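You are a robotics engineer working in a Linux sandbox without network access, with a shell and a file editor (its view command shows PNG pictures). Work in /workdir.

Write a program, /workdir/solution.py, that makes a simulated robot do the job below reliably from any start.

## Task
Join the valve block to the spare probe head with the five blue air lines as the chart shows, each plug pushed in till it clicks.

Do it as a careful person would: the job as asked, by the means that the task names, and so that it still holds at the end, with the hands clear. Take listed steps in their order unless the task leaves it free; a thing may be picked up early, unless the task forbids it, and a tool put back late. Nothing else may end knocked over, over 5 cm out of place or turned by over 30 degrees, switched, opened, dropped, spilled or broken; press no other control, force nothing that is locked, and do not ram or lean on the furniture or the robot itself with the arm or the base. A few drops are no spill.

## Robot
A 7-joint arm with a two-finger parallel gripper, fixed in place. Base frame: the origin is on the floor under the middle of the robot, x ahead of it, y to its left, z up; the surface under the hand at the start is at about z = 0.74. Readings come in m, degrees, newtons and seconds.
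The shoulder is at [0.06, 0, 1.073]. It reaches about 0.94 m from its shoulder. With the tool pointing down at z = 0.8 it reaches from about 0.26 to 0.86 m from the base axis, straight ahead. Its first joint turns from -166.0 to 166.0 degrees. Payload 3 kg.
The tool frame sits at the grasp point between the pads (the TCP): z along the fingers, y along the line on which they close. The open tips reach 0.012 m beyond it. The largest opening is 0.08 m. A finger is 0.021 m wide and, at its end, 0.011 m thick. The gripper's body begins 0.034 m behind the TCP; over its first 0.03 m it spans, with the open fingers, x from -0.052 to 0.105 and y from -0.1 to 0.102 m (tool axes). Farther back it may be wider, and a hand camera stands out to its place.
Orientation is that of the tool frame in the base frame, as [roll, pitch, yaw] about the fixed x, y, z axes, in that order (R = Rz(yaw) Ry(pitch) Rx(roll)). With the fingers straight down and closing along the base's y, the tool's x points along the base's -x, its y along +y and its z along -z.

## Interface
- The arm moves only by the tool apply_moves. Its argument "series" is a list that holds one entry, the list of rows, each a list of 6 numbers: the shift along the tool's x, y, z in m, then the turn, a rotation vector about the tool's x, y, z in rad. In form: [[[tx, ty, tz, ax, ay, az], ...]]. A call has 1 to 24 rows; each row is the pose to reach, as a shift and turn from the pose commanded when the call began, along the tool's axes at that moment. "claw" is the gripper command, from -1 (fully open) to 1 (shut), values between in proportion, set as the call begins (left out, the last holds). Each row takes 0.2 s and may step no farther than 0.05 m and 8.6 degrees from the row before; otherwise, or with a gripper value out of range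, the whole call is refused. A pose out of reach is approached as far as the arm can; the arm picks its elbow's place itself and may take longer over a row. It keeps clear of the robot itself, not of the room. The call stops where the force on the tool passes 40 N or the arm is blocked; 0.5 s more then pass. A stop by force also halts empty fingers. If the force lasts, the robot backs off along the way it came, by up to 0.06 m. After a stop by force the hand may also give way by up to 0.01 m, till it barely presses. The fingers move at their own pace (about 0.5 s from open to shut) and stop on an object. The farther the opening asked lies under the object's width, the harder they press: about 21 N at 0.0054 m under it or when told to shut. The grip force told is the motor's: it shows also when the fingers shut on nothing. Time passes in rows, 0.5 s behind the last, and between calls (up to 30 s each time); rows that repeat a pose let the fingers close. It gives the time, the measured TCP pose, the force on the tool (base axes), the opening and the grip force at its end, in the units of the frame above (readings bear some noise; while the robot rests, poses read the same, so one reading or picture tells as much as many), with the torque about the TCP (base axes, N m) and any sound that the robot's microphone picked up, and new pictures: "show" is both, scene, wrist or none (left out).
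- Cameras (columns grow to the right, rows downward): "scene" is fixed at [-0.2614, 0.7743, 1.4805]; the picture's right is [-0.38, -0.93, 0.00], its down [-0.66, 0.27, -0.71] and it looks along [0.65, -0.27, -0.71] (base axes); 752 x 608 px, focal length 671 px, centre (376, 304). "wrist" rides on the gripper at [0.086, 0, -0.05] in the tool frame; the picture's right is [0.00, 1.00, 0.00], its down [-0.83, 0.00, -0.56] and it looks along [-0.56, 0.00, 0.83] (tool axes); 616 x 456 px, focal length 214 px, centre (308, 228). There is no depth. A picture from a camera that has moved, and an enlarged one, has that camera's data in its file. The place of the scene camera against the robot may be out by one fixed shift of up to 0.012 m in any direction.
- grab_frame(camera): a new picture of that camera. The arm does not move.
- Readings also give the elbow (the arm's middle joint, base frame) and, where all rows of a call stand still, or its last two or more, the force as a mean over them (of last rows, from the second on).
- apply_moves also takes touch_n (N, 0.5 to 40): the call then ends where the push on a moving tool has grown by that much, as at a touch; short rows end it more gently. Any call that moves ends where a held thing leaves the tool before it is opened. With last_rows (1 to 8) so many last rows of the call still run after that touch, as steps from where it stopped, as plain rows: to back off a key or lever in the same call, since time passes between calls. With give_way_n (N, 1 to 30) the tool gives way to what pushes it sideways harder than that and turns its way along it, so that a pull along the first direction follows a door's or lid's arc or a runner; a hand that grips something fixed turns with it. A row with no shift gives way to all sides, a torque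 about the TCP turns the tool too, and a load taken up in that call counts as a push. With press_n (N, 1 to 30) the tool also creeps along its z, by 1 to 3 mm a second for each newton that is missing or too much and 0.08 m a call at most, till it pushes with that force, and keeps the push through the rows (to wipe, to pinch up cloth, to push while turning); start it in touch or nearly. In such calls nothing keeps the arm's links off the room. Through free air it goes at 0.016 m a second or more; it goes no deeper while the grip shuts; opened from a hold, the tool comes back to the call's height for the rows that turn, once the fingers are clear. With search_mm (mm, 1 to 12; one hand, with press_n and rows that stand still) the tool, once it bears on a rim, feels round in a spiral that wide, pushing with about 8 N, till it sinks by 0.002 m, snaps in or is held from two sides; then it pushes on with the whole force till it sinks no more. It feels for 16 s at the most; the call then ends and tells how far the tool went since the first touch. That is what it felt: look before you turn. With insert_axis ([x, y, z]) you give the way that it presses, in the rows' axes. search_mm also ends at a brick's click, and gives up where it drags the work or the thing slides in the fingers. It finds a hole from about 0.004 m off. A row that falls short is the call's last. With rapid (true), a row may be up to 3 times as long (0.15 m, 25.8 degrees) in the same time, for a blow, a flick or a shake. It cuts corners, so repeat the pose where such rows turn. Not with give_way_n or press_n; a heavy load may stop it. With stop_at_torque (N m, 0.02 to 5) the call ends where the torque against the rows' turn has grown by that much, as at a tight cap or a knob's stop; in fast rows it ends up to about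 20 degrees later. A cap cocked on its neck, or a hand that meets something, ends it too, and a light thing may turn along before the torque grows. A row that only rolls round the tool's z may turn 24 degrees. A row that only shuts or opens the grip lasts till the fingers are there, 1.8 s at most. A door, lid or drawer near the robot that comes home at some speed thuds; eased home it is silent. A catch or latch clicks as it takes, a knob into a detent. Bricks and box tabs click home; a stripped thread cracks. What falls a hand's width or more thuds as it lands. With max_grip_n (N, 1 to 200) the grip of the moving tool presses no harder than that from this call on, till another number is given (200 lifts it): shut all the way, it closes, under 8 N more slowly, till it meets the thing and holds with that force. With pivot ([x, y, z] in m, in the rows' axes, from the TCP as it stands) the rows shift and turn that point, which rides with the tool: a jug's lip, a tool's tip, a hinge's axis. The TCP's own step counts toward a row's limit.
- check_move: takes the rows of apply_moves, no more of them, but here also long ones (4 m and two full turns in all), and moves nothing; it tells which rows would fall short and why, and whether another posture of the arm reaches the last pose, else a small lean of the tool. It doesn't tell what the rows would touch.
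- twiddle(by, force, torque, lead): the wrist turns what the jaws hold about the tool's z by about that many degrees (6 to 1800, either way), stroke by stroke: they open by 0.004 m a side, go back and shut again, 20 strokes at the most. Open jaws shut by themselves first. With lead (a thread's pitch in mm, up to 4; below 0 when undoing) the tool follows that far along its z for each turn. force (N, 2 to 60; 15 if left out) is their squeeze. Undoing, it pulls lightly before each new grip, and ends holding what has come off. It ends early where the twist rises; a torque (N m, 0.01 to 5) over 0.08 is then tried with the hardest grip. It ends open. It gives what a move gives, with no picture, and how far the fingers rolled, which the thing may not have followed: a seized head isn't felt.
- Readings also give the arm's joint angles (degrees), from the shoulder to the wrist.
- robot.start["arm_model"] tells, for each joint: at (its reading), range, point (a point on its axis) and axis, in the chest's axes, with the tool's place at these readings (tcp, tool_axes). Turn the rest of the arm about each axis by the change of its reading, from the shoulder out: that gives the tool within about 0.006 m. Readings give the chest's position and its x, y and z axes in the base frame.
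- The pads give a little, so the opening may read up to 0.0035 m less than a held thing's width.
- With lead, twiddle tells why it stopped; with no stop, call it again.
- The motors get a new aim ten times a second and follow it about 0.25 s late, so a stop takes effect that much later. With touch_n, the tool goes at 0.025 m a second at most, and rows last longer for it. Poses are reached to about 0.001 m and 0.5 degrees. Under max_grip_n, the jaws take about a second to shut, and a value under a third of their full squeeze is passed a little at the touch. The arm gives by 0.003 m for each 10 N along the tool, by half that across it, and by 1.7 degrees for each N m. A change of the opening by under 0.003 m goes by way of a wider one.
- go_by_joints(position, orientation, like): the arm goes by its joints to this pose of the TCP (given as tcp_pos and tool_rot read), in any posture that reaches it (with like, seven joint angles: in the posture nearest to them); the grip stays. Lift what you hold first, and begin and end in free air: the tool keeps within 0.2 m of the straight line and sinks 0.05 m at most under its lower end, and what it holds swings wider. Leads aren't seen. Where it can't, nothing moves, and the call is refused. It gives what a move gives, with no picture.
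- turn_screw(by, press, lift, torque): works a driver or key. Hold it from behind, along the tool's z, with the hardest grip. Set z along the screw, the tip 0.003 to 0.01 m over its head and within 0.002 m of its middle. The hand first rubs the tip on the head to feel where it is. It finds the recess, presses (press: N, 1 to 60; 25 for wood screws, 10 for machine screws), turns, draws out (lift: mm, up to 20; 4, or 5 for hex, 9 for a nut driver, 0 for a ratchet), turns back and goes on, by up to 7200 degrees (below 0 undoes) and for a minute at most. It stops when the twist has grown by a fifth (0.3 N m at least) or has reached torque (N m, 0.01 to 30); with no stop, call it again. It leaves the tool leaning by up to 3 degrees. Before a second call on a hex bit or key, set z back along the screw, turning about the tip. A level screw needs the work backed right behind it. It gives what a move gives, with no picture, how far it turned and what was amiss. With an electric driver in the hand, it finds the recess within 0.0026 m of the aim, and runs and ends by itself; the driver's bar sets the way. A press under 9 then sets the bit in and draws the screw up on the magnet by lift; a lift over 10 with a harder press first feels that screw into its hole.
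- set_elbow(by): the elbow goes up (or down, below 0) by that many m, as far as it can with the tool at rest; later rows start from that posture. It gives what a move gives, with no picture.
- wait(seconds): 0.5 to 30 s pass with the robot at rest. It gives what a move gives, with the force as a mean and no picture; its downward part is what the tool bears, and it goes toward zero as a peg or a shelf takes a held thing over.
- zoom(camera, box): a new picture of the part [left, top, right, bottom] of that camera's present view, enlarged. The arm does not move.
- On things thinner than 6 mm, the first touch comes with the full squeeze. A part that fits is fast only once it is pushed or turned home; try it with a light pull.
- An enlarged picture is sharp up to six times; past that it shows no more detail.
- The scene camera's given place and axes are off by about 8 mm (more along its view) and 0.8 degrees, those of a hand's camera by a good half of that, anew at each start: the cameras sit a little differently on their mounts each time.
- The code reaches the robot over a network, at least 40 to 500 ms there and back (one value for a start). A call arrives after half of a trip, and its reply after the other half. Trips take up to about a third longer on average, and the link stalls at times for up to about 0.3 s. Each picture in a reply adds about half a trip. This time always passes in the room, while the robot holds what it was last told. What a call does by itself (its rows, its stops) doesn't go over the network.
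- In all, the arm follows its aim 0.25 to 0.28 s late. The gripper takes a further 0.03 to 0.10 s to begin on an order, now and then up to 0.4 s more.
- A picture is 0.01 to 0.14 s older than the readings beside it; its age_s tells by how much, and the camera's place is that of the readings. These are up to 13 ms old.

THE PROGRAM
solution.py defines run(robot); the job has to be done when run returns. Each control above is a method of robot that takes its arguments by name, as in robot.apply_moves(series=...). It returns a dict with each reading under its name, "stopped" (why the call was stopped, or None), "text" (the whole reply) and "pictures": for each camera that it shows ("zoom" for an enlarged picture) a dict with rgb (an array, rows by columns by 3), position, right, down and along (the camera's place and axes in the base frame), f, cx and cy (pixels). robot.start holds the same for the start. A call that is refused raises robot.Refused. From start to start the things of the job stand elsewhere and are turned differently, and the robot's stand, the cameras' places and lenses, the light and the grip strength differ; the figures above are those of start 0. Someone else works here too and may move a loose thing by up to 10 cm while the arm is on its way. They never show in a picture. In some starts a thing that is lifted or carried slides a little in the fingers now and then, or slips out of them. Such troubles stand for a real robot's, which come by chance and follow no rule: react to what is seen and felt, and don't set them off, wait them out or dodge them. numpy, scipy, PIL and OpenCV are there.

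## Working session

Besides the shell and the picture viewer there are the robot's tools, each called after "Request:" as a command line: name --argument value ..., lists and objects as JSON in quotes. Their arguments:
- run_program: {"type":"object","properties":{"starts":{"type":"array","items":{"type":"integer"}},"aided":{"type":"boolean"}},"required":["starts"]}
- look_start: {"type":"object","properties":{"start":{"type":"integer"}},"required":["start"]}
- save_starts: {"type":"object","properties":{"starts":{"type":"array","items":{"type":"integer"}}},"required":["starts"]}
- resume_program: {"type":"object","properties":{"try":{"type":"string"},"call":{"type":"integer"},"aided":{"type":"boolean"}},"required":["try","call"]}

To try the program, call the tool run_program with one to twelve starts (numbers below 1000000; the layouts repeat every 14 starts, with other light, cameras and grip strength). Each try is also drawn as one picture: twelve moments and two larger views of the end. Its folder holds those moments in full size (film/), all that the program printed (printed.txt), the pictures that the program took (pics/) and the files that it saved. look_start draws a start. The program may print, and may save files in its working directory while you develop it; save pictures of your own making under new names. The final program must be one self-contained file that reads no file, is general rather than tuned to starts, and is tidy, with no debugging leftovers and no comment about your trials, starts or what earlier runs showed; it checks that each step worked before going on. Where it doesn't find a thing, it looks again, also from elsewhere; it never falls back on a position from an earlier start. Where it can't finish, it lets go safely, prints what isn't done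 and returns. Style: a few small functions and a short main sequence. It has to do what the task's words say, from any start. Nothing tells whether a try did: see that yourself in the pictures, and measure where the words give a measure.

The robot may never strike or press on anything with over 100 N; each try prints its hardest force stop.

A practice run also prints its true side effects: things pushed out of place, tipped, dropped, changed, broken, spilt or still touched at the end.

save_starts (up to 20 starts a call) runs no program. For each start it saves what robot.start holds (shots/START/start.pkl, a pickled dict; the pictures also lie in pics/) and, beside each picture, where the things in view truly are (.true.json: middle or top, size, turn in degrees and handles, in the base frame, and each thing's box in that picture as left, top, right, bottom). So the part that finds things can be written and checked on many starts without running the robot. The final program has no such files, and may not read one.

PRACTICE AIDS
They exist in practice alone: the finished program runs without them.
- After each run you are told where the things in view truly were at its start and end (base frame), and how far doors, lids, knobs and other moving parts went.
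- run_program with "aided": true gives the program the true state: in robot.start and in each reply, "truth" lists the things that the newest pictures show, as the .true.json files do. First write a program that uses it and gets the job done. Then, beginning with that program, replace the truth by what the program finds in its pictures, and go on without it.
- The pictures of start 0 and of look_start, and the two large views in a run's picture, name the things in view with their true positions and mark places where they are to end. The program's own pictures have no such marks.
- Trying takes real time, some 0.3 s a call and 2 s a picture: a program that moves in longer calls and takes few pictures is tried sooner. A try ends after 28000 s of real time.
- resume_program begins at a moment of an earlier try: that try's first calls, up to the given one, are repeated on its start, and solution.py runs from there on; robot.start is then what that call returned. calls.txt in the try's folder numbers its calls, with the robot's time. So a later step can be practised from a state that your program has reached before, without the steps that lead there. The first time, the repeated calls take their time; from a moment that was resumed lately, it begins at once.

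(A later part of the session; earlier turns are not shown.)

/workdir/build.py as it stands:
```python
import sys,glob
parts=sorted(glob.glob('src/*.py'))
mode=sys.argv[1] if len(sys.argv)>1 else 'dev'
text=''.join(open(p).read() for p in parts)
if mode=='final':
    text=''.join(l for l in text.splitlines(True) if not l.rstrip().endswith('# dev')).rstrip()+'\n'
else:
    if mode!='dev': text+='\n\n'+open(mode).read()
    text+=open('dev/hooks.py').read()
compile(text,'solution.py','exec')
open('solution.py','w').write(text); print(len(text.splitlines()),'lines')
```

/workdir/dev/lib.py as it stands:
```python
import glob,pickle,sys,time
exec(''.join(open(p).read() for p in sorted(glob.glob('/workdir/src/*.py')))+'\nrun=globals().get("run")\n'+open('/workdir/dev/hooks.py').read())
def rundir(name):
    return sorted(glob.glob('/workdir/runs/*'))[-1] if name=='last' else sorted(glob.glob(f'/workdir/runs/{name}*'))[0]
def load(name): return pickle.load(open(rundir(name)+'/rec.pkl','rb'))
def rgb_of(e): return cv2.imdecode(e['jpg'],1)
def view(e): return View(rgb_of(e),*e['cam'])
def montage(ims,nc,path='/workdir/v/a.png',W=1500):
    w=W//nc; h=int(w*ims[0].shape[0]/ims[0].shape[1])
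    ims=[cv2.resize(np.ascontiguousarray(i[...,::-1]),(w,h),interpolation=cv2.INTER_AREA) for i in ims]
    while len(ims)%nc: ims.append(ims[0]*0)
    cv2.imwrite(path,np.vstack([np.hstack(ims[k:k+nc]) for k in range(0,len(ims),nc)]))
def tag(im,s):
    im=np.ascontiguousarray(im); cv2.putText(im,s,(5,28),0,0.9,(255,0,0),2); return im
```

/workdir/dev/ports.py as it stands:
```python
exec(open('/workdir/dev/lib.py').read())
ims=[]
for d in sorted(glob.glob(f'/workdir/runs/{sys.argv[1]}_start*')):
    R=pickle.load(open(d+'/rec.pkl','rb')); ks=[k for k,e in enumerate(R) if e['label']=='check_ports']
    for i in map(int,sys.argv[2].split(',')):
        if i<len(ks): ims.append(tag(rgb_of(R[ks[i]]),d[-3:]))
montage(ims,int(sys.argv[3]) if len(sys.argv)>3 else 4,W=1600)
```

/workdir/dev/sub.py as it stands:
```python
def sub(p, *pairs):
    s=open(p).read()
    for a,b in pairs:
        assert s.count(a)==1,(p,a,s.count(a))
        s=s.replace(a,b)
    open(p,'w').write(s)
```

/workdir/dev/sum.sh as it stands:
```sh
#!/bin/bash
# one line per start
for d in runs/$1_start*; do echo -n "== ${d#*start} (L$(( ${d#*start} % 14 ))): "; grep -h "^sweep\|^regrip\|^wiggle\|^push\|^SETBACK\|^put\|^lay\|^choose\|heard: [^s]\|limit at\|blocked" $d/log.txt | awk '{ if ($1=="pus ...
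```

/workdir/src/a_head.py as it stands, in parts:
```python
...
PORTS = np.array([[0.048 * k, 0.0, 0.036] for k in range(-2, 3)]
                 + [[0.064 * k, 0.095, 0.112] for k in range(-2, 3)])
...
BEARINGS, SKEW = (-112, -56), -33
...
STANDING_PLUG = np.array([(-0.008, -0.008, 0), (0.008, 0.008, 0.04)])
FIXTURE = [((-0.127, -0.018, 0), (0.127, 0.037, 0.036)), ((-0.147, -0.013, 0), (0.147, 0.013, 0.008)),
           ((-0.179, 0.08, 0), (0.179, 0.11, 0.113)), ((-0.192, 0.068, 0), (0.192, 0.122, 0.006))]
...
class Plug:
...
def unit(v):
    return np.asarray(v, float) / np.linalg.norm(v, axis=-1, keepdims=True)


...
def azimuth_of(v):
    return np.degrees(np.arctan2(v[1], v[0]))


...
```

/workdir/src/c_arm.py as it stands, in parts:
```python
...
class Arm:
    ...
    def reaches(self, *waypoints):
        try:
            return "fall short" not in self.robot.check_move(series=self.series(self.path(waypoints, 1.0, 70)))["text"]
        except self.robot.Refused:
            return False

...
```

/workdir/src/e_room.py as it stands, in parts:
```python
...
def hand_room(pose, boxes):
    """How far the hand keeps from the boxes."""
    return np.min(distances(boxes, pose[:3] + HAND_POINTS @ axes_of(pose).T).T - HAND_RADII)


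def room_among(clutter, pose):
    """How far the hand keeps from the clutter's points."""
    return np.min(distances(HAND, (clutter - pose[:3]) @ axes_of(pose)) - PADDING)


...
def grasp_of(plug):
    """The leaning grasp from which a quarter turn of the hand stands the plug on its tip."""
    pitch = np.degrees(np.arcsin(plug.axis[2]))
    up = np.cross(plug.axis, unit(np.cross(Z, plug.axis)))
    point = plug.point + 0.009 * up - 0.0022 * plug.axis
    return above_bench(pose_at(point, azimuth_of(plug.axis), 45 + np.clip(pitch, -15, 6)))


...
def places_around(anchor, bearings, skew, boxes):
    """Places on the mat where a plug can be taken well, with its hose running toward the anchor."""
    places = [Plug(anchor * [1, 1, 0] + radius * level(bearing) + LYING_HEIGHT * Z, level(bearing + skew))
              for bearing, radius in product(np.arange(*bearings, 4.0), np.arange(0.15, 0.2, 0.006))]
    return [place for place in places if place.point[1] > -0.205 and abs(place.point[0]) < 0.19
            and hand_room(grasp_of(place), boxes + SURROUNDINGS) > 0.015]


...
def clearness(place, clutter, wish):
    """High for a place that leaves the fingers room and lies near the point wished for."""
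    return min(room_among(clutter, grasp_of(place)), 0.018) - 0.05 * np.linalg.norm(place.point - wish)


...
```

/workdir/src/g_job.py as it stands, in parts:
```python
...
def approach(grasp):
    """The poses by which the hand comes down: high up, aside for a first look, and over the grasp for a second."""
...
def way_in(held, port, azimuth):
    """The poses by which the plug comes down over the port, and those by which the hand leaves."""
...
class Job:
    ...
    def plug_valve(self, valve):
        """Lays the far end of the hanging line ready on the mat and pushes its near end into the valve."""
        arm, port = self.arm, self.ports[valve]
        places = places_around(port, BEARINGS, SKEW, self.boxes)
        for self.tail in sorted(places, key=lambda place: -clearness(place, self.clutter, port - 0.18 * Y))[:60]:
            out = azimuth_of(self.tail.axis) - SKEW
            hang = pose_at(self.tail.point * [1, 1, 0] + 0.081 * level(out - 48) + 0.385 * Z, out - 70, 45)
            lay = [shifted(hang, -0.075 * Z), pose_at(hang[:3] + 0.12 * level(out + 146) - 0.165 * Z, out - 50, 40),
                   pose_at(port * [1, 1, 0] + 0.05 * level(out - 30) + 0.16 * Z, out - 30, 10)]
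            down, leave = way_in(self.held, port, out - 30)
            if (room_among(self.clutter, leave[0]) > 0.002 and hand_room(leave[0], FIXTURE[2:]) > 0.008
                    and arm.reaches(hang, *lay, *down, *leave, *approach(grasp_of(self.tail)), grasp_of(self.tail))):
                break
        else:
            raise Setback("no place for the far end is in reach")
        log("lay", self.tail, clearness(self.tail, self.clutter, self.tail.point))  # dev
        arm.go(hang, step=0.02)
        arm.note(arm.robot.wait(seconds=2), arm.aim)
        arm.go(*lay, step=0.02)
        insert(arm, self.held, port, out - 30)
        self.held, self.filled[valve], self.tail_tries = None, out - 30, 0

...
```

```bash
cd /workdir && python - <<'E'
exec(open('dev/sub.py').read())
sub('src/g_job.py',('''        arm, port = self.arm, self.ports[valve]
        places = places_around(port, BEARINGS, SKEW, self.boxes)
        for self.tail in sorted(places, key=lambda place: -clearness(place, self.clutter, port - 0.18 * Y))[:60]:
''','''        def leaves_room(place):
            seated = way_in(self.held, port, azimuth_of(place.axis) - SKEW - 30)[1][0]
            return room_among(self.clutter, seated) > 0.002 and hand_room(seated, beyond) > 0.012

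        arm, port = self.arm, self.ports[valve]
        beyond = FIXTURE[2:] + [self.ports[k] + STANDING_PLUG for k in self.filled if abs(k - valve) > 1]
        places = filter(leaves_room, places_around(port, BEARINGS, SKEW, self.boxes))
        for self.tail in sorted(places, key=lambda place: -clearness(place, self.clutter, port - 0.18 * Y))[:60]:
'''),('''            if (room_among(self.clutter, leave[0]) > 0.002 and hand_room(leave[0], FIXTURE[2:]) > 0.008
                    and arm.reaches(hang, *lay, *down, *leave, *approach(grasp_of(self.tail)), grasp_of(self.tail))):
                break
''','''            if arm.reaches(hang, *lay, *down, *leave, *approach(grasp_of(self.tail)), grasp_of(self.tail)):
                break
'''))
E
cat > /tmp/t62.py <<'E'
exec(open('/workdir/dev/lib.py').read())
held=Plug(np.array([-0.0072,0,0.0103]),unit(X+Z))
for valve,filled in ((3,[]),(1,[3,9]),(0,[3,9,1,8]),(4,[3,9,1,8,0,6]),(2,[3,9,1,8,0,6,4,7])):
    boxes=FIXTURE+[PORTS[k]+STANDING_PLUG for k in filled]
    beyond=FIXTURE[2:]+[PORTS[k]+STANDING_PLUG for k in filled if abs(k-valve)>1]
    t=time.time(); pl=places_around(PORTS[valve],BEARINGS,SKEW,boxes)
    ok=[p for p in pl if hand_room(way_in(held,PORTS[valve],azimuth_of(p.axis)-SKEW-30)[1][0],beyond)>0.012]
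    print(valve,len(pl),len(ok),sorted({round(azimuth_of(p.axis)-SKEW) for p in ok}),time.time()-t)
E
python /tmp/t62.py; sed -n 398,408p runs/046_start125/log.txt | cut -c1-200; sed -n '/^ports ABD24/,$p' runs/046_start129/log.txt | grep -v "^  " | cut -c1-260 | sed 's/,ax\[[^]]*\]//g; s/  */ /g; s/Plug//g' | sed -n '20,50p'
```

```text
3 79 79 [-112, -108, -104, -100, -96, -92, -88, -84, -80, -76, -72, -68, -64, -60] 0.16481781005859375
1 70 70 [-112, -108, -104, -100, -96, -92, -88, -84, -80, -76, -72, -68, -64, -60] 0.18931102752685547
0 77 77 [-112, -108, -104, -100, -96, -92, -88, -84, -80, -76, -72, -68, -64, -60] 0.20811033248901367
4 48 28 [-96, -92, -88, -84, -80] 0.18697738647460938
2 68 12 [-72, -68, -64, -60] 0.2579765319824219
  [637 push_home] [89.6 -9.  61.6] [-123  -45    0] miss 4.6 0.5 F [-1.3 -1.9 12.4] gap 10.2 q [138, 57, -56, 124, -5, 13, 94] el 1.2
  [638 push_home] [89.8 -9.2 58.1] [-123  -45   -1] miss 4.1 0.5 F [-2.4  0.8  9.9] gap 10.2 q [138, 58, -55, 124, -5, 12, 94] el 1.2 heard: snap
  [640 push_home] [89.8 -9.2 57.9] [-123  -45   -1] miss 6.9 0.7 F [-1.6  0.5 17.8] gap 10.2 q [138, 58, -55, 124, -5, 12, 94] el 1.2
push 0.3 -0.4 -10.3 17.8 True
  [642 insert] [89.9 -9.  57.9] [-123  -45   -1] miss 0.6 0.4 F [-4.2  2.4  0. ] gap 10.2 q [138, 58, -55, 124, -5, 12, 94] el 1.2
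  [644 insert] [89.8 -9.1 58.1] [-123  -45   -1] miss 0.5 0.6 F [-0.4 -0.   0.9] gap 22.2 q [138, 58, -55, 124, -5, 12, 94] el 1.2
  [647 insert] [ 75.2 -33.   73.9] [-122  -45    0] miss 7.5 0.2 F [ 0.8 -0.2 -0.2] gap 22.2 q [142, 53, -56, 126, -11, 16, 99] el 1.22 stopped in row 8: the arm was blocked (arm near the robot's body
  [649 insert] [ 56.4 -64.8 177.7] [-122  -15    0] miss 0.9 0.2 F [ 0.   0.  -0.4] gap 22.2 q [126, 19, -44, 127, -2, 34, 74] el 1.35
  [651 hover] [   0.1 -141.5  300.4] [-90   0   0] miss 1.6 0.2 F [ 0.  -0.3 -0.1] gap 22.2 q [125, 2, -35, 121, 1, 57, 44] el 1.38
  [652 swing] [  -0.  -140.1  300.4] [-90   0   0] miss 0.0 0.0 F [ 0.2 -0.2 -0.3] gap 22.2 q [125, 2, -35, 121, 2, 57, 44] el 1.39
  [654 hover] [  0.1 -69.6 212.3] [-90  16   0] miss 1.1 0.2 F [ 1.3  0.3 -0.5] gap 80.1 q [110, 27, -31, 102, 24, 71, 24] el 1.32
held (along 1.7 up -11.8 y 0.0 pitch 0.2 s 1.00) slide 0.8282 0
tilt 4.5 0.96
trial 0.0 0.0 0
push -0.0 0.0 -9.9 17.8 True
ports ABDE2345
survey ([ 98. -77. 6.3],az0,s0.99) ([-222. -87. 6.3],az180,s0.82)
choose ([-222. -87. 6.3],az180,s0.82) [ -0.2223 -0.087 0.0158 360. -20. 0. ] 8.6253
SETBACK the plug is not where it was seen
survey ([ 98. -77. 6.3],az0,s1.00) ([-221. -90. 6.3],az-170,s0.84)
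choose ([ 98. -77. 6.3],az0,s1.00) [ 0.1123 -0.0779 0.0165 160. 30. 0. ] 8.3083
close ([ 97. -77. 6.3],az0,s1.00) ([ 97. -77. 6.3],az0,s1.00) ([ 97. -77. 6.3],az0,s1.00) ([ 97.4 -77.2 6.7],az0,s0.79) ([ 97.4 -77.2 6.7],az0,s0.7
put ([ 106.4 -164.5 6.3],az-26,s1.00) [0. 0. 0.06]
survey ([ 107. -166. 6.3],az-30,s0.95)
SETBACK no plug lies where it can be taken
survey ([ 107. -166. 6.3],az-30,s0.99) ([-201. -88. 6.3],az160,s0.87)
choose ([ 107. -166. 6.3],az-30,s0.99) direct 11.9644
close ([ 106. -166. 6.3],az-30,s1.00) ([ 107. -166. 6.3],az-30,s1.00) ([ 106.4 -165.8 5.3],az-30,s1.00) ([ 106.4 -164.5 5.6],az-23,s0.88) Pl
lay ([ -6.3 -179.9 6.3],az-125,s1.00) 0.018
held (along 2.2 up -11.8 y -0.0 pitch 0.3 s 1.00) slide 0.4641 0
tilt 5.9 0.93
trial 0.0 0.0 0
wiggle
push 1.0 0.3 -9.2 17.2 True
survey ([ 3. -177. 6.3],az-130,s0.99)
signs ([ 3. -177. 6.3],az-130,s0.99) True True True 70
signs ([ 3. -177. 6.3],az-130,s0.99) True True True 70
choose ([ 3. -177. 6.3],az-130,s0.99) direct 8.5
close ([ 3. -177. 6.3],az-130,s1.00) ([ 3. -178. 6.3],az-130,s1.00) ([ 3.4 -177.4 4.7],az-130,s1.00) ([ 2.6 -176.3 5.6],az-135,s0.91
held (along 1.4 up -12.6 y 0.0 pitch 0.0 s 1.00) slide 0.6439 0
tilt 6.7 0.91
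trial 0.0 0.0 0
```

```bash
cd /workdir && python build.py && ls runs | tr '\n' ' ' | fold -w 200 | tail -12; ls shots | tr '\n' ' '; grep -h "truly" -r runs/038_start72/*.txt | head -2 | cut -c1-900; ls runs/038_start72
```

```text
1272 lines
002_start0 003_start0 004_start0 005_start0 006_start0 007_start2 008_start0 008_start11 008_start3 008_start6 009_start10 010_start0 010_start10 010_start2 010_start3 011_start0 012_start0 013_start1
 013_start11 013_start12 013_start13 013_start2 013_start3 013_start4 013_start5 013_start7 014_start5 015_start14 015_start16 015_start19 015_start20 015_start21 015_start22 015_start23 015_start24 0
15_start25 016_start2 017_start16 018_start16 019_start16 020_start16 021_start16 022_start16 023_start16 024_start25 025_start26 025_start27 025_start28 025_start29 025_start30 025_start31 025_start3
2 025_start33 025_start39 027_start27 027_start58 028_start27 028_start58 029_start13 030_start27 030_start58 031_start27 031_start58 032_start27 032_start40 032_start42 032_start43 032_start45 032_st
art46 032_start47 032_start48 032_start49 032_start50 033_start40 035_start59 035_start60 035_start61 035_start62 035_start63 035_start64 035_start65 035_start66 035_start67 035_start68 035_start69 03
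5_start70 036_start71 036_start73 036_start74 036_start75 036_start76 036_start77 036_start78 036_start79 036_start80 036_start81 036_start83 036_start95 037_start72 038_start72 038_start86 039_start6
0 039_start61 039_start62 039_start63 039_start64 039_start65 039_start66 039_start68 040_start61 041_start109 041_start84 041_start85 041_start87 041_start88 041_start89 041_start90 041_start91 041_s
tart92 041_start93 041_start94 041_start97 042_start84 043_start101 043_start102 043_start103 043_start104 043_start105 043_start106 043_start107 043_start108 043_start110 043_start111 043_start98 043
_start99 044_start98 045_start112 045_start113 045_start115 045_start116 045_start117 045_start118 045_start119 045_start120 045_start121 045_start122 045_start123 045_start124 046_start125 046_start1
26 046_start127 046_start129 046_start130 046_start131 046_start132 046_start133 046_start134 046_start135 046_start136 046_start137 0 1 10 11 12 13 14 15 16 17 18 19 2 27 3 4 40 41 42 43 44 45 46 47 48 49 5 50 51 52 53 54 55 56 57 58 6 7 8 9 calls.txt
film.png
log.txt
printed.txt
rec.pkl
solution.py
```

Request:
run_program --starts '[138,139,140,141,142,143,144,145,146,147,148,149]'

```text
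start 138: the program ran to its end; ended at 746 s after 425 calls; force stops 0; side effects: none; picture: runs/047_start138/film.png
truly, at the start (base frame, m): blue air line middle [0.198, 0.378, 0.743]; air line plug middle [0.076, 0.494, 0.746], turned 139.0 degrees; air line plug middle [0.313, 0.254, 0.746], turned 134.0 degrees; blue air line middle [0.146, 0.457, 0.743]; air line plug middle [0.009, 0.553, 0.746], turned 131.0 degrees; air line plug middle [0.273, 0.347, 0.746], turned 129.0 degrees; blue air line middle [0.172, 0.574, 0.744]; air line plug middle [0.093, 0.722, 0.746], turned 107.0 degrees; air line plug middle [0.245, 0.424, 0.746], turned 153.0 degrees; blue air line middle [0.254, 0.432, 0.744]; air line plug middle [0.15, 0.562, 0.747], turned -42.0 degrees; air line plug middle [0.334, 0.284, 0.746], turned 105.0 degrees; blue air line middle [0.187, 0.551, 0.743]; air line plug middle [0.04, 0.634, 0.746], turned 146.0 degrees; air line plug middle [0.333, 0.467, 0.746], turned 134.0 degrees; bearing shell middle [0.358, 0.222, 0.75], turned -45.0 degrees
truly, at the end (base frame, m): blue air line middle [0.344, 0.646, 0.872]; air line plug middle [0.265, 0.611, 0.785], turned 13.0 degrees; air line plug middle [0.412, 0.599, 0.862], turned -93.0 degrees; blue air line middle [0.406, 0.59, 0.875]; air line plug middle [0.333, 0.544, 0.785], turned 12.0 degrees; air line plug middle [0.457, 0.554, 0.862], turned -120.0 degrees; blue air line middle [0.407, 0.586, 0.868]; air line plug middle [0.366, 0.644, 0.861], turned 90.0 degrees; air line plug middle [0.367, 0.51, 0.785], turned -168.0 degrees; blue air line middle [0.271, 0.708, 0.884]; air line plug middle [0.321, 0.69, 0.861], turned 88.0 degrees; air line plug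 middle [0.231, 0.646, 0.785], turned -169.0 degrees; blue air line middle [0.308, 0.64, 0.865]; air line plug middle [0.299, 0.577, 0.785], turned 33.0 degrees; air line plug middle [0.275, 0.735, 0.862], turned -92.0 degrees; spring retainer middle [-0.038, 0.618, 0.757], turned -45.0 degrees
All five lines are joined.
real time 837

start 139: the program ran to its end; ended at 1019 s after 560 calls; force stops 1, the hardest at 40 N; side effects: none; picture: runs/047_start139/film.png
truly, at the start (base frame, m): blue air line middle [0.017, 0.456, 0.743]; air line plug middle [-0.101, 0.576, 0.746], turned 138.0 degrees; air line plug middle [0.131, 0.331, 0.746], turned 129.0 degrees; blue air line middle [0.049, 0.5, 0.743]; air line plug middle [-0.079, 0.611, 0.746], turned 136.0 degrees; air line plug middle [0.172, 0.384, 0.746], turned 130.0 degrees; blue air line middle [0.02, 0.586, 0.743]; air line plug middle [-0.1, 0.705, 0.746], turned 132.0 degrees; air line plug middle [0.136, 0.463, 0.746], turned 127.0 degrees; blue air line middle [0.15, 0.555, 0.743]; air line plug middle [0.021, 0.662, 0.746], turned 127.0 degrees; air line plug middle [0.275, 0.442, 0.746], turned 114.0 degrees; blue air line middle [0.036, 0.599, 0.746]; air line plug middle [0.007, 0.746, 0.746], turned 134.0 degrees; air line plug middle [-0.041, 0.464, 0.746], turned -135.0 degrees; spring retainer middle [-0.18, 0.689, 0.757], turned -45.0 degrees
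truly, at the end (base frame, m): blue air line middle [0.147, 0.782, 0.87]; air line plug middle [0.18, 0.761, 0.861], turned 34.0 degrees; air line plug middle [0.09, 0.716, 0.785], turned -142.0 degrees; blue air line middle [0.202, 0.715, 0.873]; air line plug middle [0.27, 0.67, 0.861], turned 89.0 degrees; air line plug middle [0.124, 0.682, 0.785], turned -159.0 degrees; blue air line middle [0.267, 0.652, 0.866]; air line plug middle [0.225, 0.715, 0.861], turned 97.0 degrees; air line plug middle [0.226, 0.58, 0.785], turned -167.0 degrees; blue air line middle [0.16, 0.756, 0.865]; air line plug middle [0.134, 0.806, 0.864], turned 30.0 degrees; air line plug middle [0.158, 0.648, 0.785], turned -143.0 degrees; blue air line middle [0.263, 0.662, 0.876]; air line plug middle [0.316, 0.625, 0.862], turned 101.0 degrees; air line plug middle [0.192, 0.614, 0.785], turned -156.0 degrees; spring retainer middle [-0.18, 0.689, 0.757], turned -45.0 degrees
All five lines are joined.
real time 1078

start 140: the program ran to its end; ended at 801 s after 471 calls; force stops 0; side effects: none; picture: runs/047_start140/film.png
truly, at the start (base frame, m): blue air line middle [0.216, 0.482, 0.743]; air line plug middle [0.096, 0.601, 0.746], turned 132.0 degrees; air line plug middle [0.33, 0.358, 0.746], turned 126.0 degrees; blue air line middle [0.285, 0.466, 0.743]; air line plug middle [0.179, 0.598, 0.746], turned 126.0 degrees; air line plug middle [0.385, 0.331, 0.746], turned 120.0 degrees; blue air line middle [0.234, 0.566, 0.743]; air line plug middle [0.12, 0.69, 0.746], turned 130.0 degrees; air line plug middle [0.345, 0.438, 0.746], turned 124.0 degrees; blue air line middle [0.275, 0.612, 0.743]; air line plug middle [0.152, 0.728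, 0.746], turned 134.0 degrees; air line plug middle [0.393, 0.492, 0.746], turned 128.0 degrees; blue air line middle [0.295, 0.654, 0.743]; air line plug middle [0.168, 0.765, 0.746], turned 136.0 degrees; air line plug middle [0.418, 0.539, 0.746], turned 130.0 degrees
truly, at the end (base frame, m): blue air line middle [0.342, 0.779, 0.883]; air line plug middle [0.392, 0.76, 0.861], turned 95.0 degrees; air line plug middle [0.302, 0.716, 0.785], turned -169.0 degrees; blue air line middle [0.479, 0.659, 0.876]; air line plug middle [0.528, 0.624, 0.861], turned 91.0 degrees; air line plug middle [0.404, 0.614, 0.785], turned -173.0 degrees; blue air line middle [0.42, 0.718, 0.871]; air line plug middle [0.483, 0.67, 0.861], turned 90.0 degrees; air line plug middle [0.336, 0.682, 0.785], turned -174.0 degrees; blue air line middle [0.478, 0.656, 0.87]; air line plug middle [0.437, 0.715, 0.861], turned 86.0 degrees; air line plug middle [0.438, 0.58, 0.785], turned -166.0 degrees; blue air line middle [0.39, 0.727, 0.873]; air line plug middle [0.37, 0.648, 0.785], turned 30.0 degrees; air line plug middle [0.347, 0.806, 0.861], turned -87.0 degrees; spring retainer middle [0.033, 0.689, 0.757], turned -45.0 degrees
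All five lines are joined.
real time 903

start 141: the program ran to its end; ended at 808 s after 489 calls; force stops 0; side effects: none; picture: runs/047_start141/film.png
truly, at the start (base frame, m): blue air line middle [0.052, 0.526, 0.743]; air line plug middle [-0.068, 0.644, 0.746], turned 133.0 degrees; air line plug middle [0.169, 0.404, 0.746], turned 127.0 degrees; blue air line middle [0.112, 0.51, 0.743]; air line plug middle [-0.005, 0.632, 0.746], turned 131.0 degrees; air line plug middle [0.225, 0.384, 0.746], turned 125.0 degrees; blue air line middle [0.135, 0.551, 0.743]; air line plug middle [0.014, 0.669, 0.746], turned 133.0 degrees; air line plug middle [0.252, 0.429, 0.746], turned 127.0 degrees; blue air line middle [0.126, 0.643, 0.743]; air line plug middle [0.031, 0.782, 0.746], turned 121.0 degrees; air line plug middle [0.215, 0.5, 0.746], turned 116.0 degrees; blue air line middle [0.2, 0.619, 0.743]; air line plug middle [0.079, 0.737, 0.746], turned 132.0 degrees; air line plug middle [0.316, 0.496, 0.746], turned 127.0 degrees; rod cap middle [0.34, 0.331, 0.754], turned -45.0 degrees
truly, at the end (base frame, m): blue air line middle [0.201, 0.779, 0.882]; air line plug middle [0.25, 0.76, 0.862], turned 86.0 degrees; air line plug middle [0.161, 0.716, 0.785], turned -161.0 degrees; blue air line middle [0.274, 0.718, 0.876]; air line plug middle [0.341, 0.67, 0.862], turned 90.0 degrees; air line plug middle [0.195, 0.682, 0.785], turned -157.0 degrees; blue air line middle [0.331, 0.664, 0.874]; air line plug middle [0.386, 0.625, 0.861], turned 120.0 degrees; air line plug middle [0.263, 0.614, 0.785], turned -136.0 degrees; blue air line middle [0.334, 0.66, 0.87]; air line plug middle [0.296, 0.715, 0.861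], turned 90.0 degrees; air line plug middle [0.297, 0.58, 0.785], turned -170.0 degrees; blue air line middle [0.247, 0.728, 0.871]; air line plug middle [0.205, 0.806, 0.861], turned 87.0 degrees; air line plug middle [0.228, 0.648, 0.785], turned -137.0 degrees; spring retainer middle [-0.109, 0.689, 0.757], turned -45.0 degrees
All five lines are joined.
real time 927

start 142: the program ran to its end; ended at 1031 s after 623 calls; force stops 0; side effects: none; picture: runs/047_start142/film.png
truly, at the start (base frame, m): blue air line middle [0.003, 0.46, 0.743]; air line plug middle [-0.117, 0.579, 0.746], turned 132.0 degrees; air line plug middle [0.119, 0.338, 0.746], turned 127.0 degrees; blue air line middle [0.07, 0.468, 0.743]; air line plug middle [-0.042, 0.594, 0.746], turned 129.0 degrees; air line plug middle [0.177, 0.338, 0.746], turned 123.0 degrees; blue air line middle [0.043, 0.537, 0.743]; air line plug middle [-0.075, 0.658, 0.746], turned 132.0 degrees; air line plug middle [0.157, 0.413, 0.746], turned 126.0 degrees; blue air line middle [0.099, 0.558, 0.743]; air line plug middle [-0.028, 0.669, 0.746], turned 136.0 degrees; air line plug middle [0.222, 0.442, 0.746], turned 130.0 degrees; blue air line middle [0.196, 0.651, 0.743]; air line plug middle [0.061, 0.753, 0.746], turned 31.0 degrees; air line plug middle [0.327, 0.545, 0.747], turned -77.0 degrees; piston and rod leaflet middle [0.695, 0.474, 0.953], turned -45.0 degrees
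truly, at the end (base frame, m): blue air line middle [0.163, 0.742, 0.884]; air line plug middle [0.215, 0.725, 0.862], turned 87.0 degrees; air line plug middle [0.125, 0.681, 0.785], turned -157.0 degrees; blue air line middle [0.24, 0.682, 0.871]; air line plug middle [0.159, 0.647, 0.785], turned 13.0 degrees; blue air line middle [0.296, 0.626, 0.877]; air line plug middle [0.351, 0.589, 0.862], turned 95.0 degrees; air line plug middle [0.228, 0.579, 0.786], turned -156.0 degrees; blue air line middle [0.302, 0.616, 0.868]; air line plug middle [0.261, 0.68, 0.861], turned 97.0 degrees; air line plug middle [0.261, 0.545, 0.785], turned -159.0 degrees; blue air line middle [0.198, 0.653, 0.743]; air line plug middle [0.085, 0.776, 0.747], turned -145.0 degrees; air line plug middle [0.321, 0.538, 0.747], turned 44.0 degrees; spring retainer middle [-0.144, 0.653, 0.757], turned -45.0 degrees; gold rocker nut middle [-0.095, 0.71, 0.745], turned -45.0 degrees
Line D-5: the line is caught.
Line C-1: the line has slipped out of the fingers.
Line C-1: the line is caught.
Line C-1: the line has slipped out of the fingers.
Line C-1: no plug lies where it can be taken.
Line C-1: no plug lies where it can be taken.
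Line C-1: no plug lies where it can be taken.
Line C-1: no plug lies where it can be taken.
Line C-1: no plug lies where it can be taken.
Line C-1: no plug lies where it can be taken.
Line C-1: no plug lies where it can be taken.
Line C-1: no plug lies where it can be taken.
Line C-1: no plug lies where it can be taken.
Line C-1: no plug lies where it can be taken.
Line C-1: no plug lies where it can be taken.
Line C-1: no plug lies where it can be taken.
Line C-1: no plug lies where it can be taken.
Not done: C-1.
real time 1075

start 143: the program ran to its end; ended at 890 s after 489 calls; force stops 0; side effects: none; picture: runs/047_start143/film.png
truly, at the start (base frame, m): blue air line middle [0.356, 0.266, 0.743]; air line plug middle [0.353, 0.435, 0.746], turned 90.0 degrees; air line plug middle [0.356, 0.097, 0.746], turned 85.0 degrees; blue air line middle [0.319, 0.174, 0.743]; air line plug middle [0.319, 0.343, 0.746], turned 87.0 degrees; air line plug middle [0.313, 0.005, 0.746], turned 81.0 degrees; blue air line middle [0.448, 0.136, 0.762]; air line plug middle [0.574, 0.223, 0.753], turned 167.0 degrees; air line plug middle [0.369, -0.002, 0.746], turned 39.0 degrees; blue air line middle [0.418, 0.19, 0.743]; air line plug middle [0.411, 0.359, 0.746], turned 90.0 degrees; air line plug middle [0.42, 0.021, 0.746], turned 85.0 degrees; blue air line middle [0.44, 0.257, 0.743]; air line plug middle [0.432, 0.426, 0.746], turned 90.0 degrees; air line plug middle [0.443, 0.089, 0.746], turned 84.0 degrees; spring retainer middle [0.31, 0.464, 0.757], turned -90.0 degrees
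truly, at the end (base frame, m): blue air line middle [0.597, 0.212, 0.871]; air line plug middle [0.615, 0.132, 0.861], turned 162.0 degrees; air line plug middle [0.52, 0.245, 0.785], turned 164.0 degrees; blue air line middle [0.594, 0.314, 0.87]; air line plug middle [0.615, 0.261, 0.861], turned 44.0 degrees; air line plug middle [0.52, 0.293, 0.785], turned 153.0 degrees; blue air line middle [0.603, 0.128, 0.878]; air line plug middle [0.615, 0.068, 0.861], turned 1.0 degrees; air line plug middle [0.52, 0.149, 0.785], turned 165.0 degrees; blue air line middle [0.596, 0.119, 0.865]; air line plug middle [0.615, 0.197, 0.861], turned 48.0 degrees; air line plug middle [0.52, 0.101, 0.785], turned 149.0 degrees; blue air line middle [0.605, 0.253, 0.868]; air line plug middle [0.52, 0.197, 0.785], turned -10.0 degrees; air line plug middle [0.614, 0.325, 0.862], turned 163.0 degrees; spring retainer middle [0.31, 0.464, 0.757], turned -90.0 degrees
All five lines are joined.
real time 985

start 144: the program ran to its end; ended at 761 s after 450 calls; force stops 0; side effects: none; picture: runs/047_start144/film.png
truly, at the start (base frame, m): blue air line middle [0.153, 0.475, 0.743]; air line plug middle [0.032, 0.593, 0.746], turned 133.0 degrees; air line plug middle [0.27, 0.353, 0.746], turned 127.0 degrees; blue air line middle [0.207, 0.475, 0.743]; air line plug middle [0.081, 0.588, 0.746], turned 135.0 degrees; air line plug middle [0.328, 0.357, 0.746], turned 129.0 degrees; blue air line middle [0.22, 0.52, 0.743]; air line plug middle [0.097, 0.636, 0.746], turned 134.0 degrees; air line plug middle [0.339, 0.4, 0.746], turned 128.0 degrees; blue air line middle [0.271, 0.519, 0.743]; air line plug middle [0.148, 0.634, 0.746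], turned 134.0 degrees; air line plug middle [0.39, 0.399, 0.746], turned 128.0 degrees; blue air line middle [0.228, 0.583, 0.743]; air line plug middle [0.096, 0.687, 0.746], turned 139.0 degrees; air line plug middle [0.357, 0.473, 0.746], turned 133.0 degrees; spring retainer middle [-0.003, 0.653, 0.757], turned -45.0 degrees
truly, at the end (base frame, m): blue air line middle [0.379, 0.679, 0.874]; air line plug middle [0.447, 0.634, 0.861], turned 92.0 degrees; air line plug middle [0.3, 0.647, 0.785], turned -166.0 degrees; blue air line middle [0.439, 0.626, 0.875]; air line plug middle [0.369, 0.579, 0.785], turned 14.0 degrees; air line plug middle [0.492, 0.589, 0.861], turned -93.0 degrees; blue air line middle [0.316, 0.751, 0.871]; air line plug middle [0.357, 0.725, 0.861], turned 103.0 degrees; air line plug middle [0.267, 0.681, 0.785], turned -166.0 degrees; blue air line middle [0.341, 0.715, 0.871]; air line plug middle [0.311, 0.77, 0.862], turned 31.0 degrees; air line plug middle [0.335, 0.613, 0.785], turned -141.0 degrees; blue air line middle [0.44, 0.624, 0.87]; air line plug middle [0.402, 0.545, 0.785], turned 2.0 degrees; air line plug middle [0.402, 0.68, 0.861], turned -93.0 degrees; spring retainer middle [-0.003, 0.653, 0.757], turned -45.0 degrees
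All five lines are joined.
real time 859

start 145: the program ran to its end; ended at 1030 s after 500 calls; force stops 0; side effects: none; picture: runs/047_start145/film.png
truly, at the start (base frame, m): blue air line middle [0.066, 0.501, 0.743]; air line plug middle [-0.037, 0.633, 0.746], turned 132.0 degrees; air line plug middle [0.156, 0.361, 0.746], turned 124.0 degrees; blue air line middle [0.133, 0.407, 0.744]; air line plug middle [0.024, 0.535, 0.747], turned -12.0 degrees; air line plug middle [0.242, 0.279, 0.746], turned 88.0 degrees; blue air line middle [0.132, 0.48, 0.743]; air line plug middle [0.01, 0.598, 0.746], turned 133.0 degrees; air line plug middle [0.249, 0.359, 0.746], turned 123.0 degrees; blue air line middle [0.192, 0.467, 0.743]; air line plug middle [0.069, 0.583, 0.746], turned 134.0 degrees; air line plug middle [0.31, 0.347, 0.746], turned 128.0 degrees; blue air line middle [0.248, 0.521, 0.743]; air line plug middle [0.116, 0.627, 0.746], turned 143.0 degrees; air line plug middle [0.38, 0.415, 0.746], turned 143.0 degrees; spring retainer middle [-0.109, 0.618, 0.757], turned -45.0 degrees
truly, at the end (base frame, m): blue air line middle [0.272, 0.644, 0.872]; air line plug middle [0.341, 0.599, 0.861], turned 92.0 degrees; air line plug middle [0.195, 0.611, 0.785], turned -148.0 degrees; blue air line middle [0.331, 0.589, 0.88]; air line plug middle [0.386, 0.554, 0.862], turned 88.0 degrees; air line plug middle [0.263, 0.543, 0.785], turned -163.0 degrees; blue air line middle [0.211, 0.713, 0.871]; air line plug middle [0.161, 0.645, 0.785], turned 37.0 degrees; air line plug middle [0.25, 0.69, 0.861], turned -142.0 degrees; blue air line middle [0.335, 0.573, 0.868]; air line plug middle [0.296, 0.645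, 0.861], turned 90.0 degrees; air line plug middle [0.296, 0.509, 0.786], turned -157.0 degrees; blue air line middle [0.237, 0.68, 0.87]; air line plug middle [0.205, 0.735, 0.861], turned 29.0 degrees; air line plug middle [0.229, 0.577, 0.785], turned -138.0 degrees; spring retainer middle [-0.109, 0.618, 0.757], turned -45.0 degrees
All five lines are joined.
real time 1033

start 146: the program ran to its end; ended at 773 s after 468 calls; force stops 0; side effects: none; picture: runs/047_start146/film.png
truly, at the start (base frame, m): blue air line middle [0.056, 0.447, 0.743]; air line plug middle [-0.064, 0.566, 0.746], turned 132.0 degrees; air line plug middle [0.171, 0.324, 0.746], turned 127.0 degrees; blue air line middle [0.116, 0.453, 0.743]; air line plug middle [-0.004, 0.572, 0.746], turned 132.0 degrees; air line plug middle [0.232, 0.331, 0.746], turned 127.0 degrees; blue air line middle [0.15, 0.492, 0.743]; air line plug middle [0.017, 0.596, 0.746], turned 138.0 degrees; air line plug middle [0.279, 0.384, 0.746], turned 131.0 degrees; blue air line middle [0.093, 0.576, 0.743]; air line plug middle [-0.027, 0.695, 0.746], turned 133.0 degrees; air line plug middle [0.207, 0.452, 0.746], turned 124.0 degrees; blue air line middle [0.123, 0.608, 0.743]; air line plug middle [0.013, 0.736, 0.746], turned 128.0 degrees; air line plug middle [0.229, 0.477, 0.746], turned 122.0 degrees; air line chart middle [0.382, 0.777, 0.953], turned -45.0 degrees
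truly, at the end (base frame, m): blue air line middle [0.237, 0.679, 0.873]; air line plug middle [0.305, 0.634, 0.862], turned 92.0 degrees; air line plug middle [0.159, 0.647, 0.785], turned -162.0 degrees; blue air line middle [0.297, 0.626, 0.879]; air line plug middle [0.351, 0.589, 0.862], turned 86.0 degrees; air line plug middle [0.228, 0.579, 0.785], turned -175.0 degrees; blue air line middle [0.16, 0.748, 0.869]; air line plug middle [0.125, 0.681, 0.786], turned 18.0 degrees; air line plug middle [0.215, 0.725, 0.861], turned -78.0 degrees; blue air line middle [0.302, 0.617, 0.869]; air line plug middle [0.261, 0.545, 0.785], turned 14.0 degrees; air line plug middle [0.26, 0.68, 0.861], turned -93.0 degrees; blue air line middle [0.218, 0.706, 0.866]; air line plug middle [0.17, 0.77, 0.861], turned 87.0 degrees; air line plug middle [0.193, 0.613, 0.785], turned -149.0 degrees; spring retainer middle [-0.144, 0.653, 0.757], turned -45.0 degrees
All five lines are joined.
real time 903

start 147: the program ran to its end; ended at 1092 s after 712 calls; force stops 0; side effects: none; picture: runs/047_start147/film.png
truly, at the start (base frame, m): blue air line middle [0.136, 0.428, 0.743]; air line plug middle [0.016, 0.548, 0.746], turned 132.0 degrees; air line plug middle [0.251, 0.305, 0.746], turned 127.0 degrees; blue air line middle [0.228, 0.423, 0.744]; air line plug middle [0.105, 0.536, 0.746], turned 3.0 degrees; air line plug middle [0.358, 0.315, 0.746], turned 103.0 degrees; blue air line middle [0.159, 0.498, 0.744]; air line plug middle [0.029, 0.605, 0.746], turned 122.0 degrees; air line plug middle [0.291, 0.4, 0.747], turned -24.0 degrees; blue air line middle [0.241, 0.499, 0.743]; air line plug middle [0.12, 0.617,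 0.746], turned 132.0 degrees; air line plug middle [0.357, 0.377, 0.746], turned 127.0 degrees; blue air line middle [0.244, 0.559, 0.743]; air line plug middle [0.131, 0.684, 0.746], turned 129.0 degrees; air line plug middle [0.353, 0.43, 0.746], turned 123.0 degrees; spring retainer middle [-0.038, 0.618, 0.757], turned -45.0 degrees
truly, at the end (base frame, m): blue air line middle [0.271, 0.706, 0.886]; air line plug middle [0.322, 0.69, 0.861], turned 98.0 degrees; air line plug middle [0.232, 0.645, 0.785], turned -163.0 degrees; blue air line middle [0.361, 0.618, 0.871]; air line plug middle [0.412, 0.599, 0.861], turned -59.0 degrees; air line plug middle [0.265, 0.611, 0.785], turned -104.0 degrees; blue air line middle [0.403, 0.591, 0.875]; air line plug middle [0.333, 0.543, 0.785], turned 16.0 degrees; air line plug middle [0.457, 0.554, 0.861], turned -95.0 degrees; blue air line middle [0.392, 0.599, 0.873]; air line plug middle [0.367, 0.645, 0.861], turned 77.0 degrees; air line plug middle [0.367, 0.509, 0.786], turned -169.0 degrees; blue air line middle [0.311, 0.674, 0.873]; air line plug middle [0.276, 0.735, 0.861], turned 30.0 degrees; air line plug middle [0.299, 0.577, 0.785], turned -140.0 degrees; spring retainer middle [-0.038, 0.618, 0.757], turned -45.0 degrees
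Line B-4: no place for the far end is in reach.
Line B-4: the plug has slid in the fingers.
All five lines are joined.
real time 1248

start 148: the program ran to its end; ended at 841 s after 491 calls; force stops 0; side effects: none; picture: runs/047_start148/film.png
truly, at the start (base frame, m): blue air line middle [0.112, 0.369, 0.743]; air line plug middle [-0.007, 0.489, 0.746], turned 132.0 degrees; air line plug middle [0.226, 0.245, 0.746], turned 126.0 degrees; blue air line middle [0.116, 0.445, 0.743]; air line plug middle [-0.008, 0.559, 0.746], turned 134.0 degrees; air line plug middle [0.236, 0.326, 0.746], turned 129.0 degrees; blue air line middle [0.132, 0.48, 0.743]; air line plug middle [0.01, 0.598, 0.746], turned 132.0 degrees; air line plug middle [0.249, 0.359, 0.746], turned 123.0 degrees; blue air line middle [0.169, 0.507, 0.743]; air line plug middle [0.05, 0.627, 0.746], turned 132.0 degrees; air line plug middle [0.283, 0.383, 0.746], turned 126.0 degrees; blue air line middle [0.142, 0.564, 0.743]; air line plug middle [0.015, 0.676, 0.746], turned 135.0 degrees; air line plug middle [0.264, 0.447, 0.746], turned 130.0 degrees; spring retainer middle [-0.109, 0.618, 0.757], turned -45.0 degrees
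truly, at the end (base frame, m): blue air line middle [0.273, 0.643, 0.872]; air line plug middle [0.341, 0.599, 0.861], turned 96.0 degrees; air line plug middle [0.195, 0.611, 0.785], turned -163.0 degrees; blue air line middle [0.329, 0.589, 0.879]; air line plug middle [0.263, 0.543, 0.786], turned 15.0 degrees; air line plug middle [0.386, 0.554, 0.861], turned -89.0 degrees; blue air line middle [0.207, 0.712, 0.879]; air line plug middle [0.251, 0.69, 0.861], turned 87.0 degrees; air line plug middle [0.161, 0.646, 0.785], turned -168.0 degrees; blue air line middle [0.331, 0.567, 0.871]; air line plug middle [0.296, 0.645, 0.861], turned 84.0 degrees; air line plug middle [0.296, 0.509, 0.786], turned -167.0 degrees; blue air line middle [0.246, 0.663, 0.879]; air line plug middle [0.228, 0.577, 0.785], turned 35.0 degrees; air line plug middle [0.205, 0.735, 0.861], turned -151.0 degrees; spring retainer middle [-0.109, 0.618, 0.757], turned -45.0 degrees
Looking again: the valve block and the probe head are not in view.
All five lines are joined.
real time 930

start 149: the program ran to its end; ended at 899 s after 535 calls; force stops 0; side effects: none; picture: runs/047_start149/film.png
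truly, at the start (base frame, m): blue air line middle [0.06, 0.445, 0.743]; air line plug middle [-0.062, 0.562, 0.746], turned 133.0 degrees; air line plug middle [0.178, 0.325, 0.746], turned 128.0 degrees; blue air line middle [0.081, 0.471, 0.743]; air line plug middle [-0.04, 0.589, 0.746], turned 133.0 degrees; air line plug middle [0.197, 0.349, 0.746], turned 127.0 degrees; blue air line middle [0.075, 0.538, 0.743]; air line plug middle [-0.046, 0.655, 0.746], turned 133.0 degrees; air line plug middle [0.193, 0.417, 0.746], turned 127.0 degrees; blue air line middle [0.137, 0.512, 0.743]; air line plug middle [0.021, 0.635, 0.746], turned 130.0 degrees; air line plug middle [0.248, 0.385, 0.746], turned 125.0 degrees; blue air line middle [0.168, 0.552, 0.743]; air line plug middle [0.057, 0.68, 0.746], turned 128.0 degrees; air line plug middle [0.275, 0.421, 0.746], turned 122.0 degrees; rod cap middle [0.305, 0.296, 0.754], turned -45.0 degrees
truly, at the end (base frame, m): blue air line middle [0.183, 0.746, 0.87]; air line plug middle [0.216, 0.725, 0.861], turned 32.0 degrees; air line plug middle [0.125, 0.681, 0.785], turned -155.0 degrees; blue air line middle [0.24, 0.683, 0.871]; air line plug middle [0.159, 0.647, 0.785], turned 12.0 degrees; air line plug middle [0.306, 0.635, 0.861], turned -87.0 degrees; blue air line middle [0.292, 0.627, 0.878]; air line plug middle [0.227, 0.579, 0.785], turned 33.0 degrees; air line plug middle [0.351, 0.59, 0.861], turned -41.0 degrees; blue air line middle [0.303, 0.614, 0.871]; air line plug middle [0.26, 0.68, 0.861], turned 90.0 degrees; air line plug middle [0.262, 0.545, 0.785], turned -176.0 degrees; blue air line middle [0.202, 0.714, 0.87]; air line plug middle [0.169, 0.771, 0.862], turned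 26.0 degrees; air line plug middle [0.193, 0.613, 0.785], turned -142.0 degrees; spring retainer middle [-0.144, 0.653, 0.757], turned -45.0 degrees
All five lines are joined.
real time 1029
```

```bash
cd /workdir; cp -r src old/src_ctx8c; sh dev/sum.sh 047 | cut -c1-260; python dev/ports.py 047 -1;  grep -n "thud\|limit at\|blocked" runs/047*/log.txt | cut -c1-300
```

```text
== 138 (L12): Dl+ Dr+ Dl+ D+ Dl+ D+ Dl+ D+ Dl+ D+ ports ABCDE12345
== 139 (L13): Dl+ oput oput D+ Dl+ D+ Dl+ D+ Dl+ D+ oput Dl+ DwvSwvSwvSwww{snap stopped}+ ports ABCDE12345
== 140 (L0): Dl+ D+ Dl+ D+ Dl+ D+ oput Dl+ D+ oput Dl+ D+ ports ABCDE12345
== 141 (L1): Dl+ Dr+ Dl+ D+ Dl+ D+ oput Dl-+ D+ oput Dl+ D-+ ports ABCDE12345
== 142 (L2): o[the line is caught] Dl+ oput D+ Dl+ D+ Dl+ D+ oput Dl+ D+ oput [the line has slipped out of the fi] o[the line is caught] oput [the line has slipped out of the fi] [no plug lies where it can be taken] [no plug lies where it can be taken] [no plu
== 143 (L3): Dl+ Dr-+ Dl+ D+ Dl+ D+ oput Dl+ D+ oput Dl+ D+ ports ABCDE12345
== 144 (L4): Dl+ D+ Dl+ D+ Dl+ D+ Dl+ D+ oput Dl+ D+ ports ABCDE12345
== 145 (L5): Dl+ oput D+ Dl+ D+ Dl+ D+ oput Dl+ D+ oput Dl+ D-+ ports ABCDE12345
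== 146 (L6): Dl+ D+ Dl+ D+ Dl+ D+ oput Dl+ D+ oput Dl+ D+ ports ABCDE12345
== 147 (L7): Dl+ D+ D[no place for the far end is in rea] put Dl[the plug has slid in the fingers] put Dl+ oput Dr---+ Dl+ D+ oput Dl--+ D+ oput Dl+ D+ ports ABCDE12345
== 148 (L8): Dl+ D+ Dl+ D+ Dl+ D+ oput Dl+ Dw+ oput Dl+ D-+ ports ABCDE12345
== 149 (L9): Dl+ Dr+ Dl+ D+ Dl+ D+ oput Dl+ D+ oput Dl+ DwvSwvSwvSww+ ports ABCDE12345
runs/047_start139/log.txt:672:  [1004 push_home] [-132.2   83.2  134.6] [-105  -37    1] miss 13.5 0.8 F [ 4.  -4.7  3.9] gap 10.7 q [113, 59, -33, 74, -11, 38, 76] el 1.18 heard: snap stopped in row 13: the force on the tool passed its limit at 40 N (the readings are from after the stop)
```

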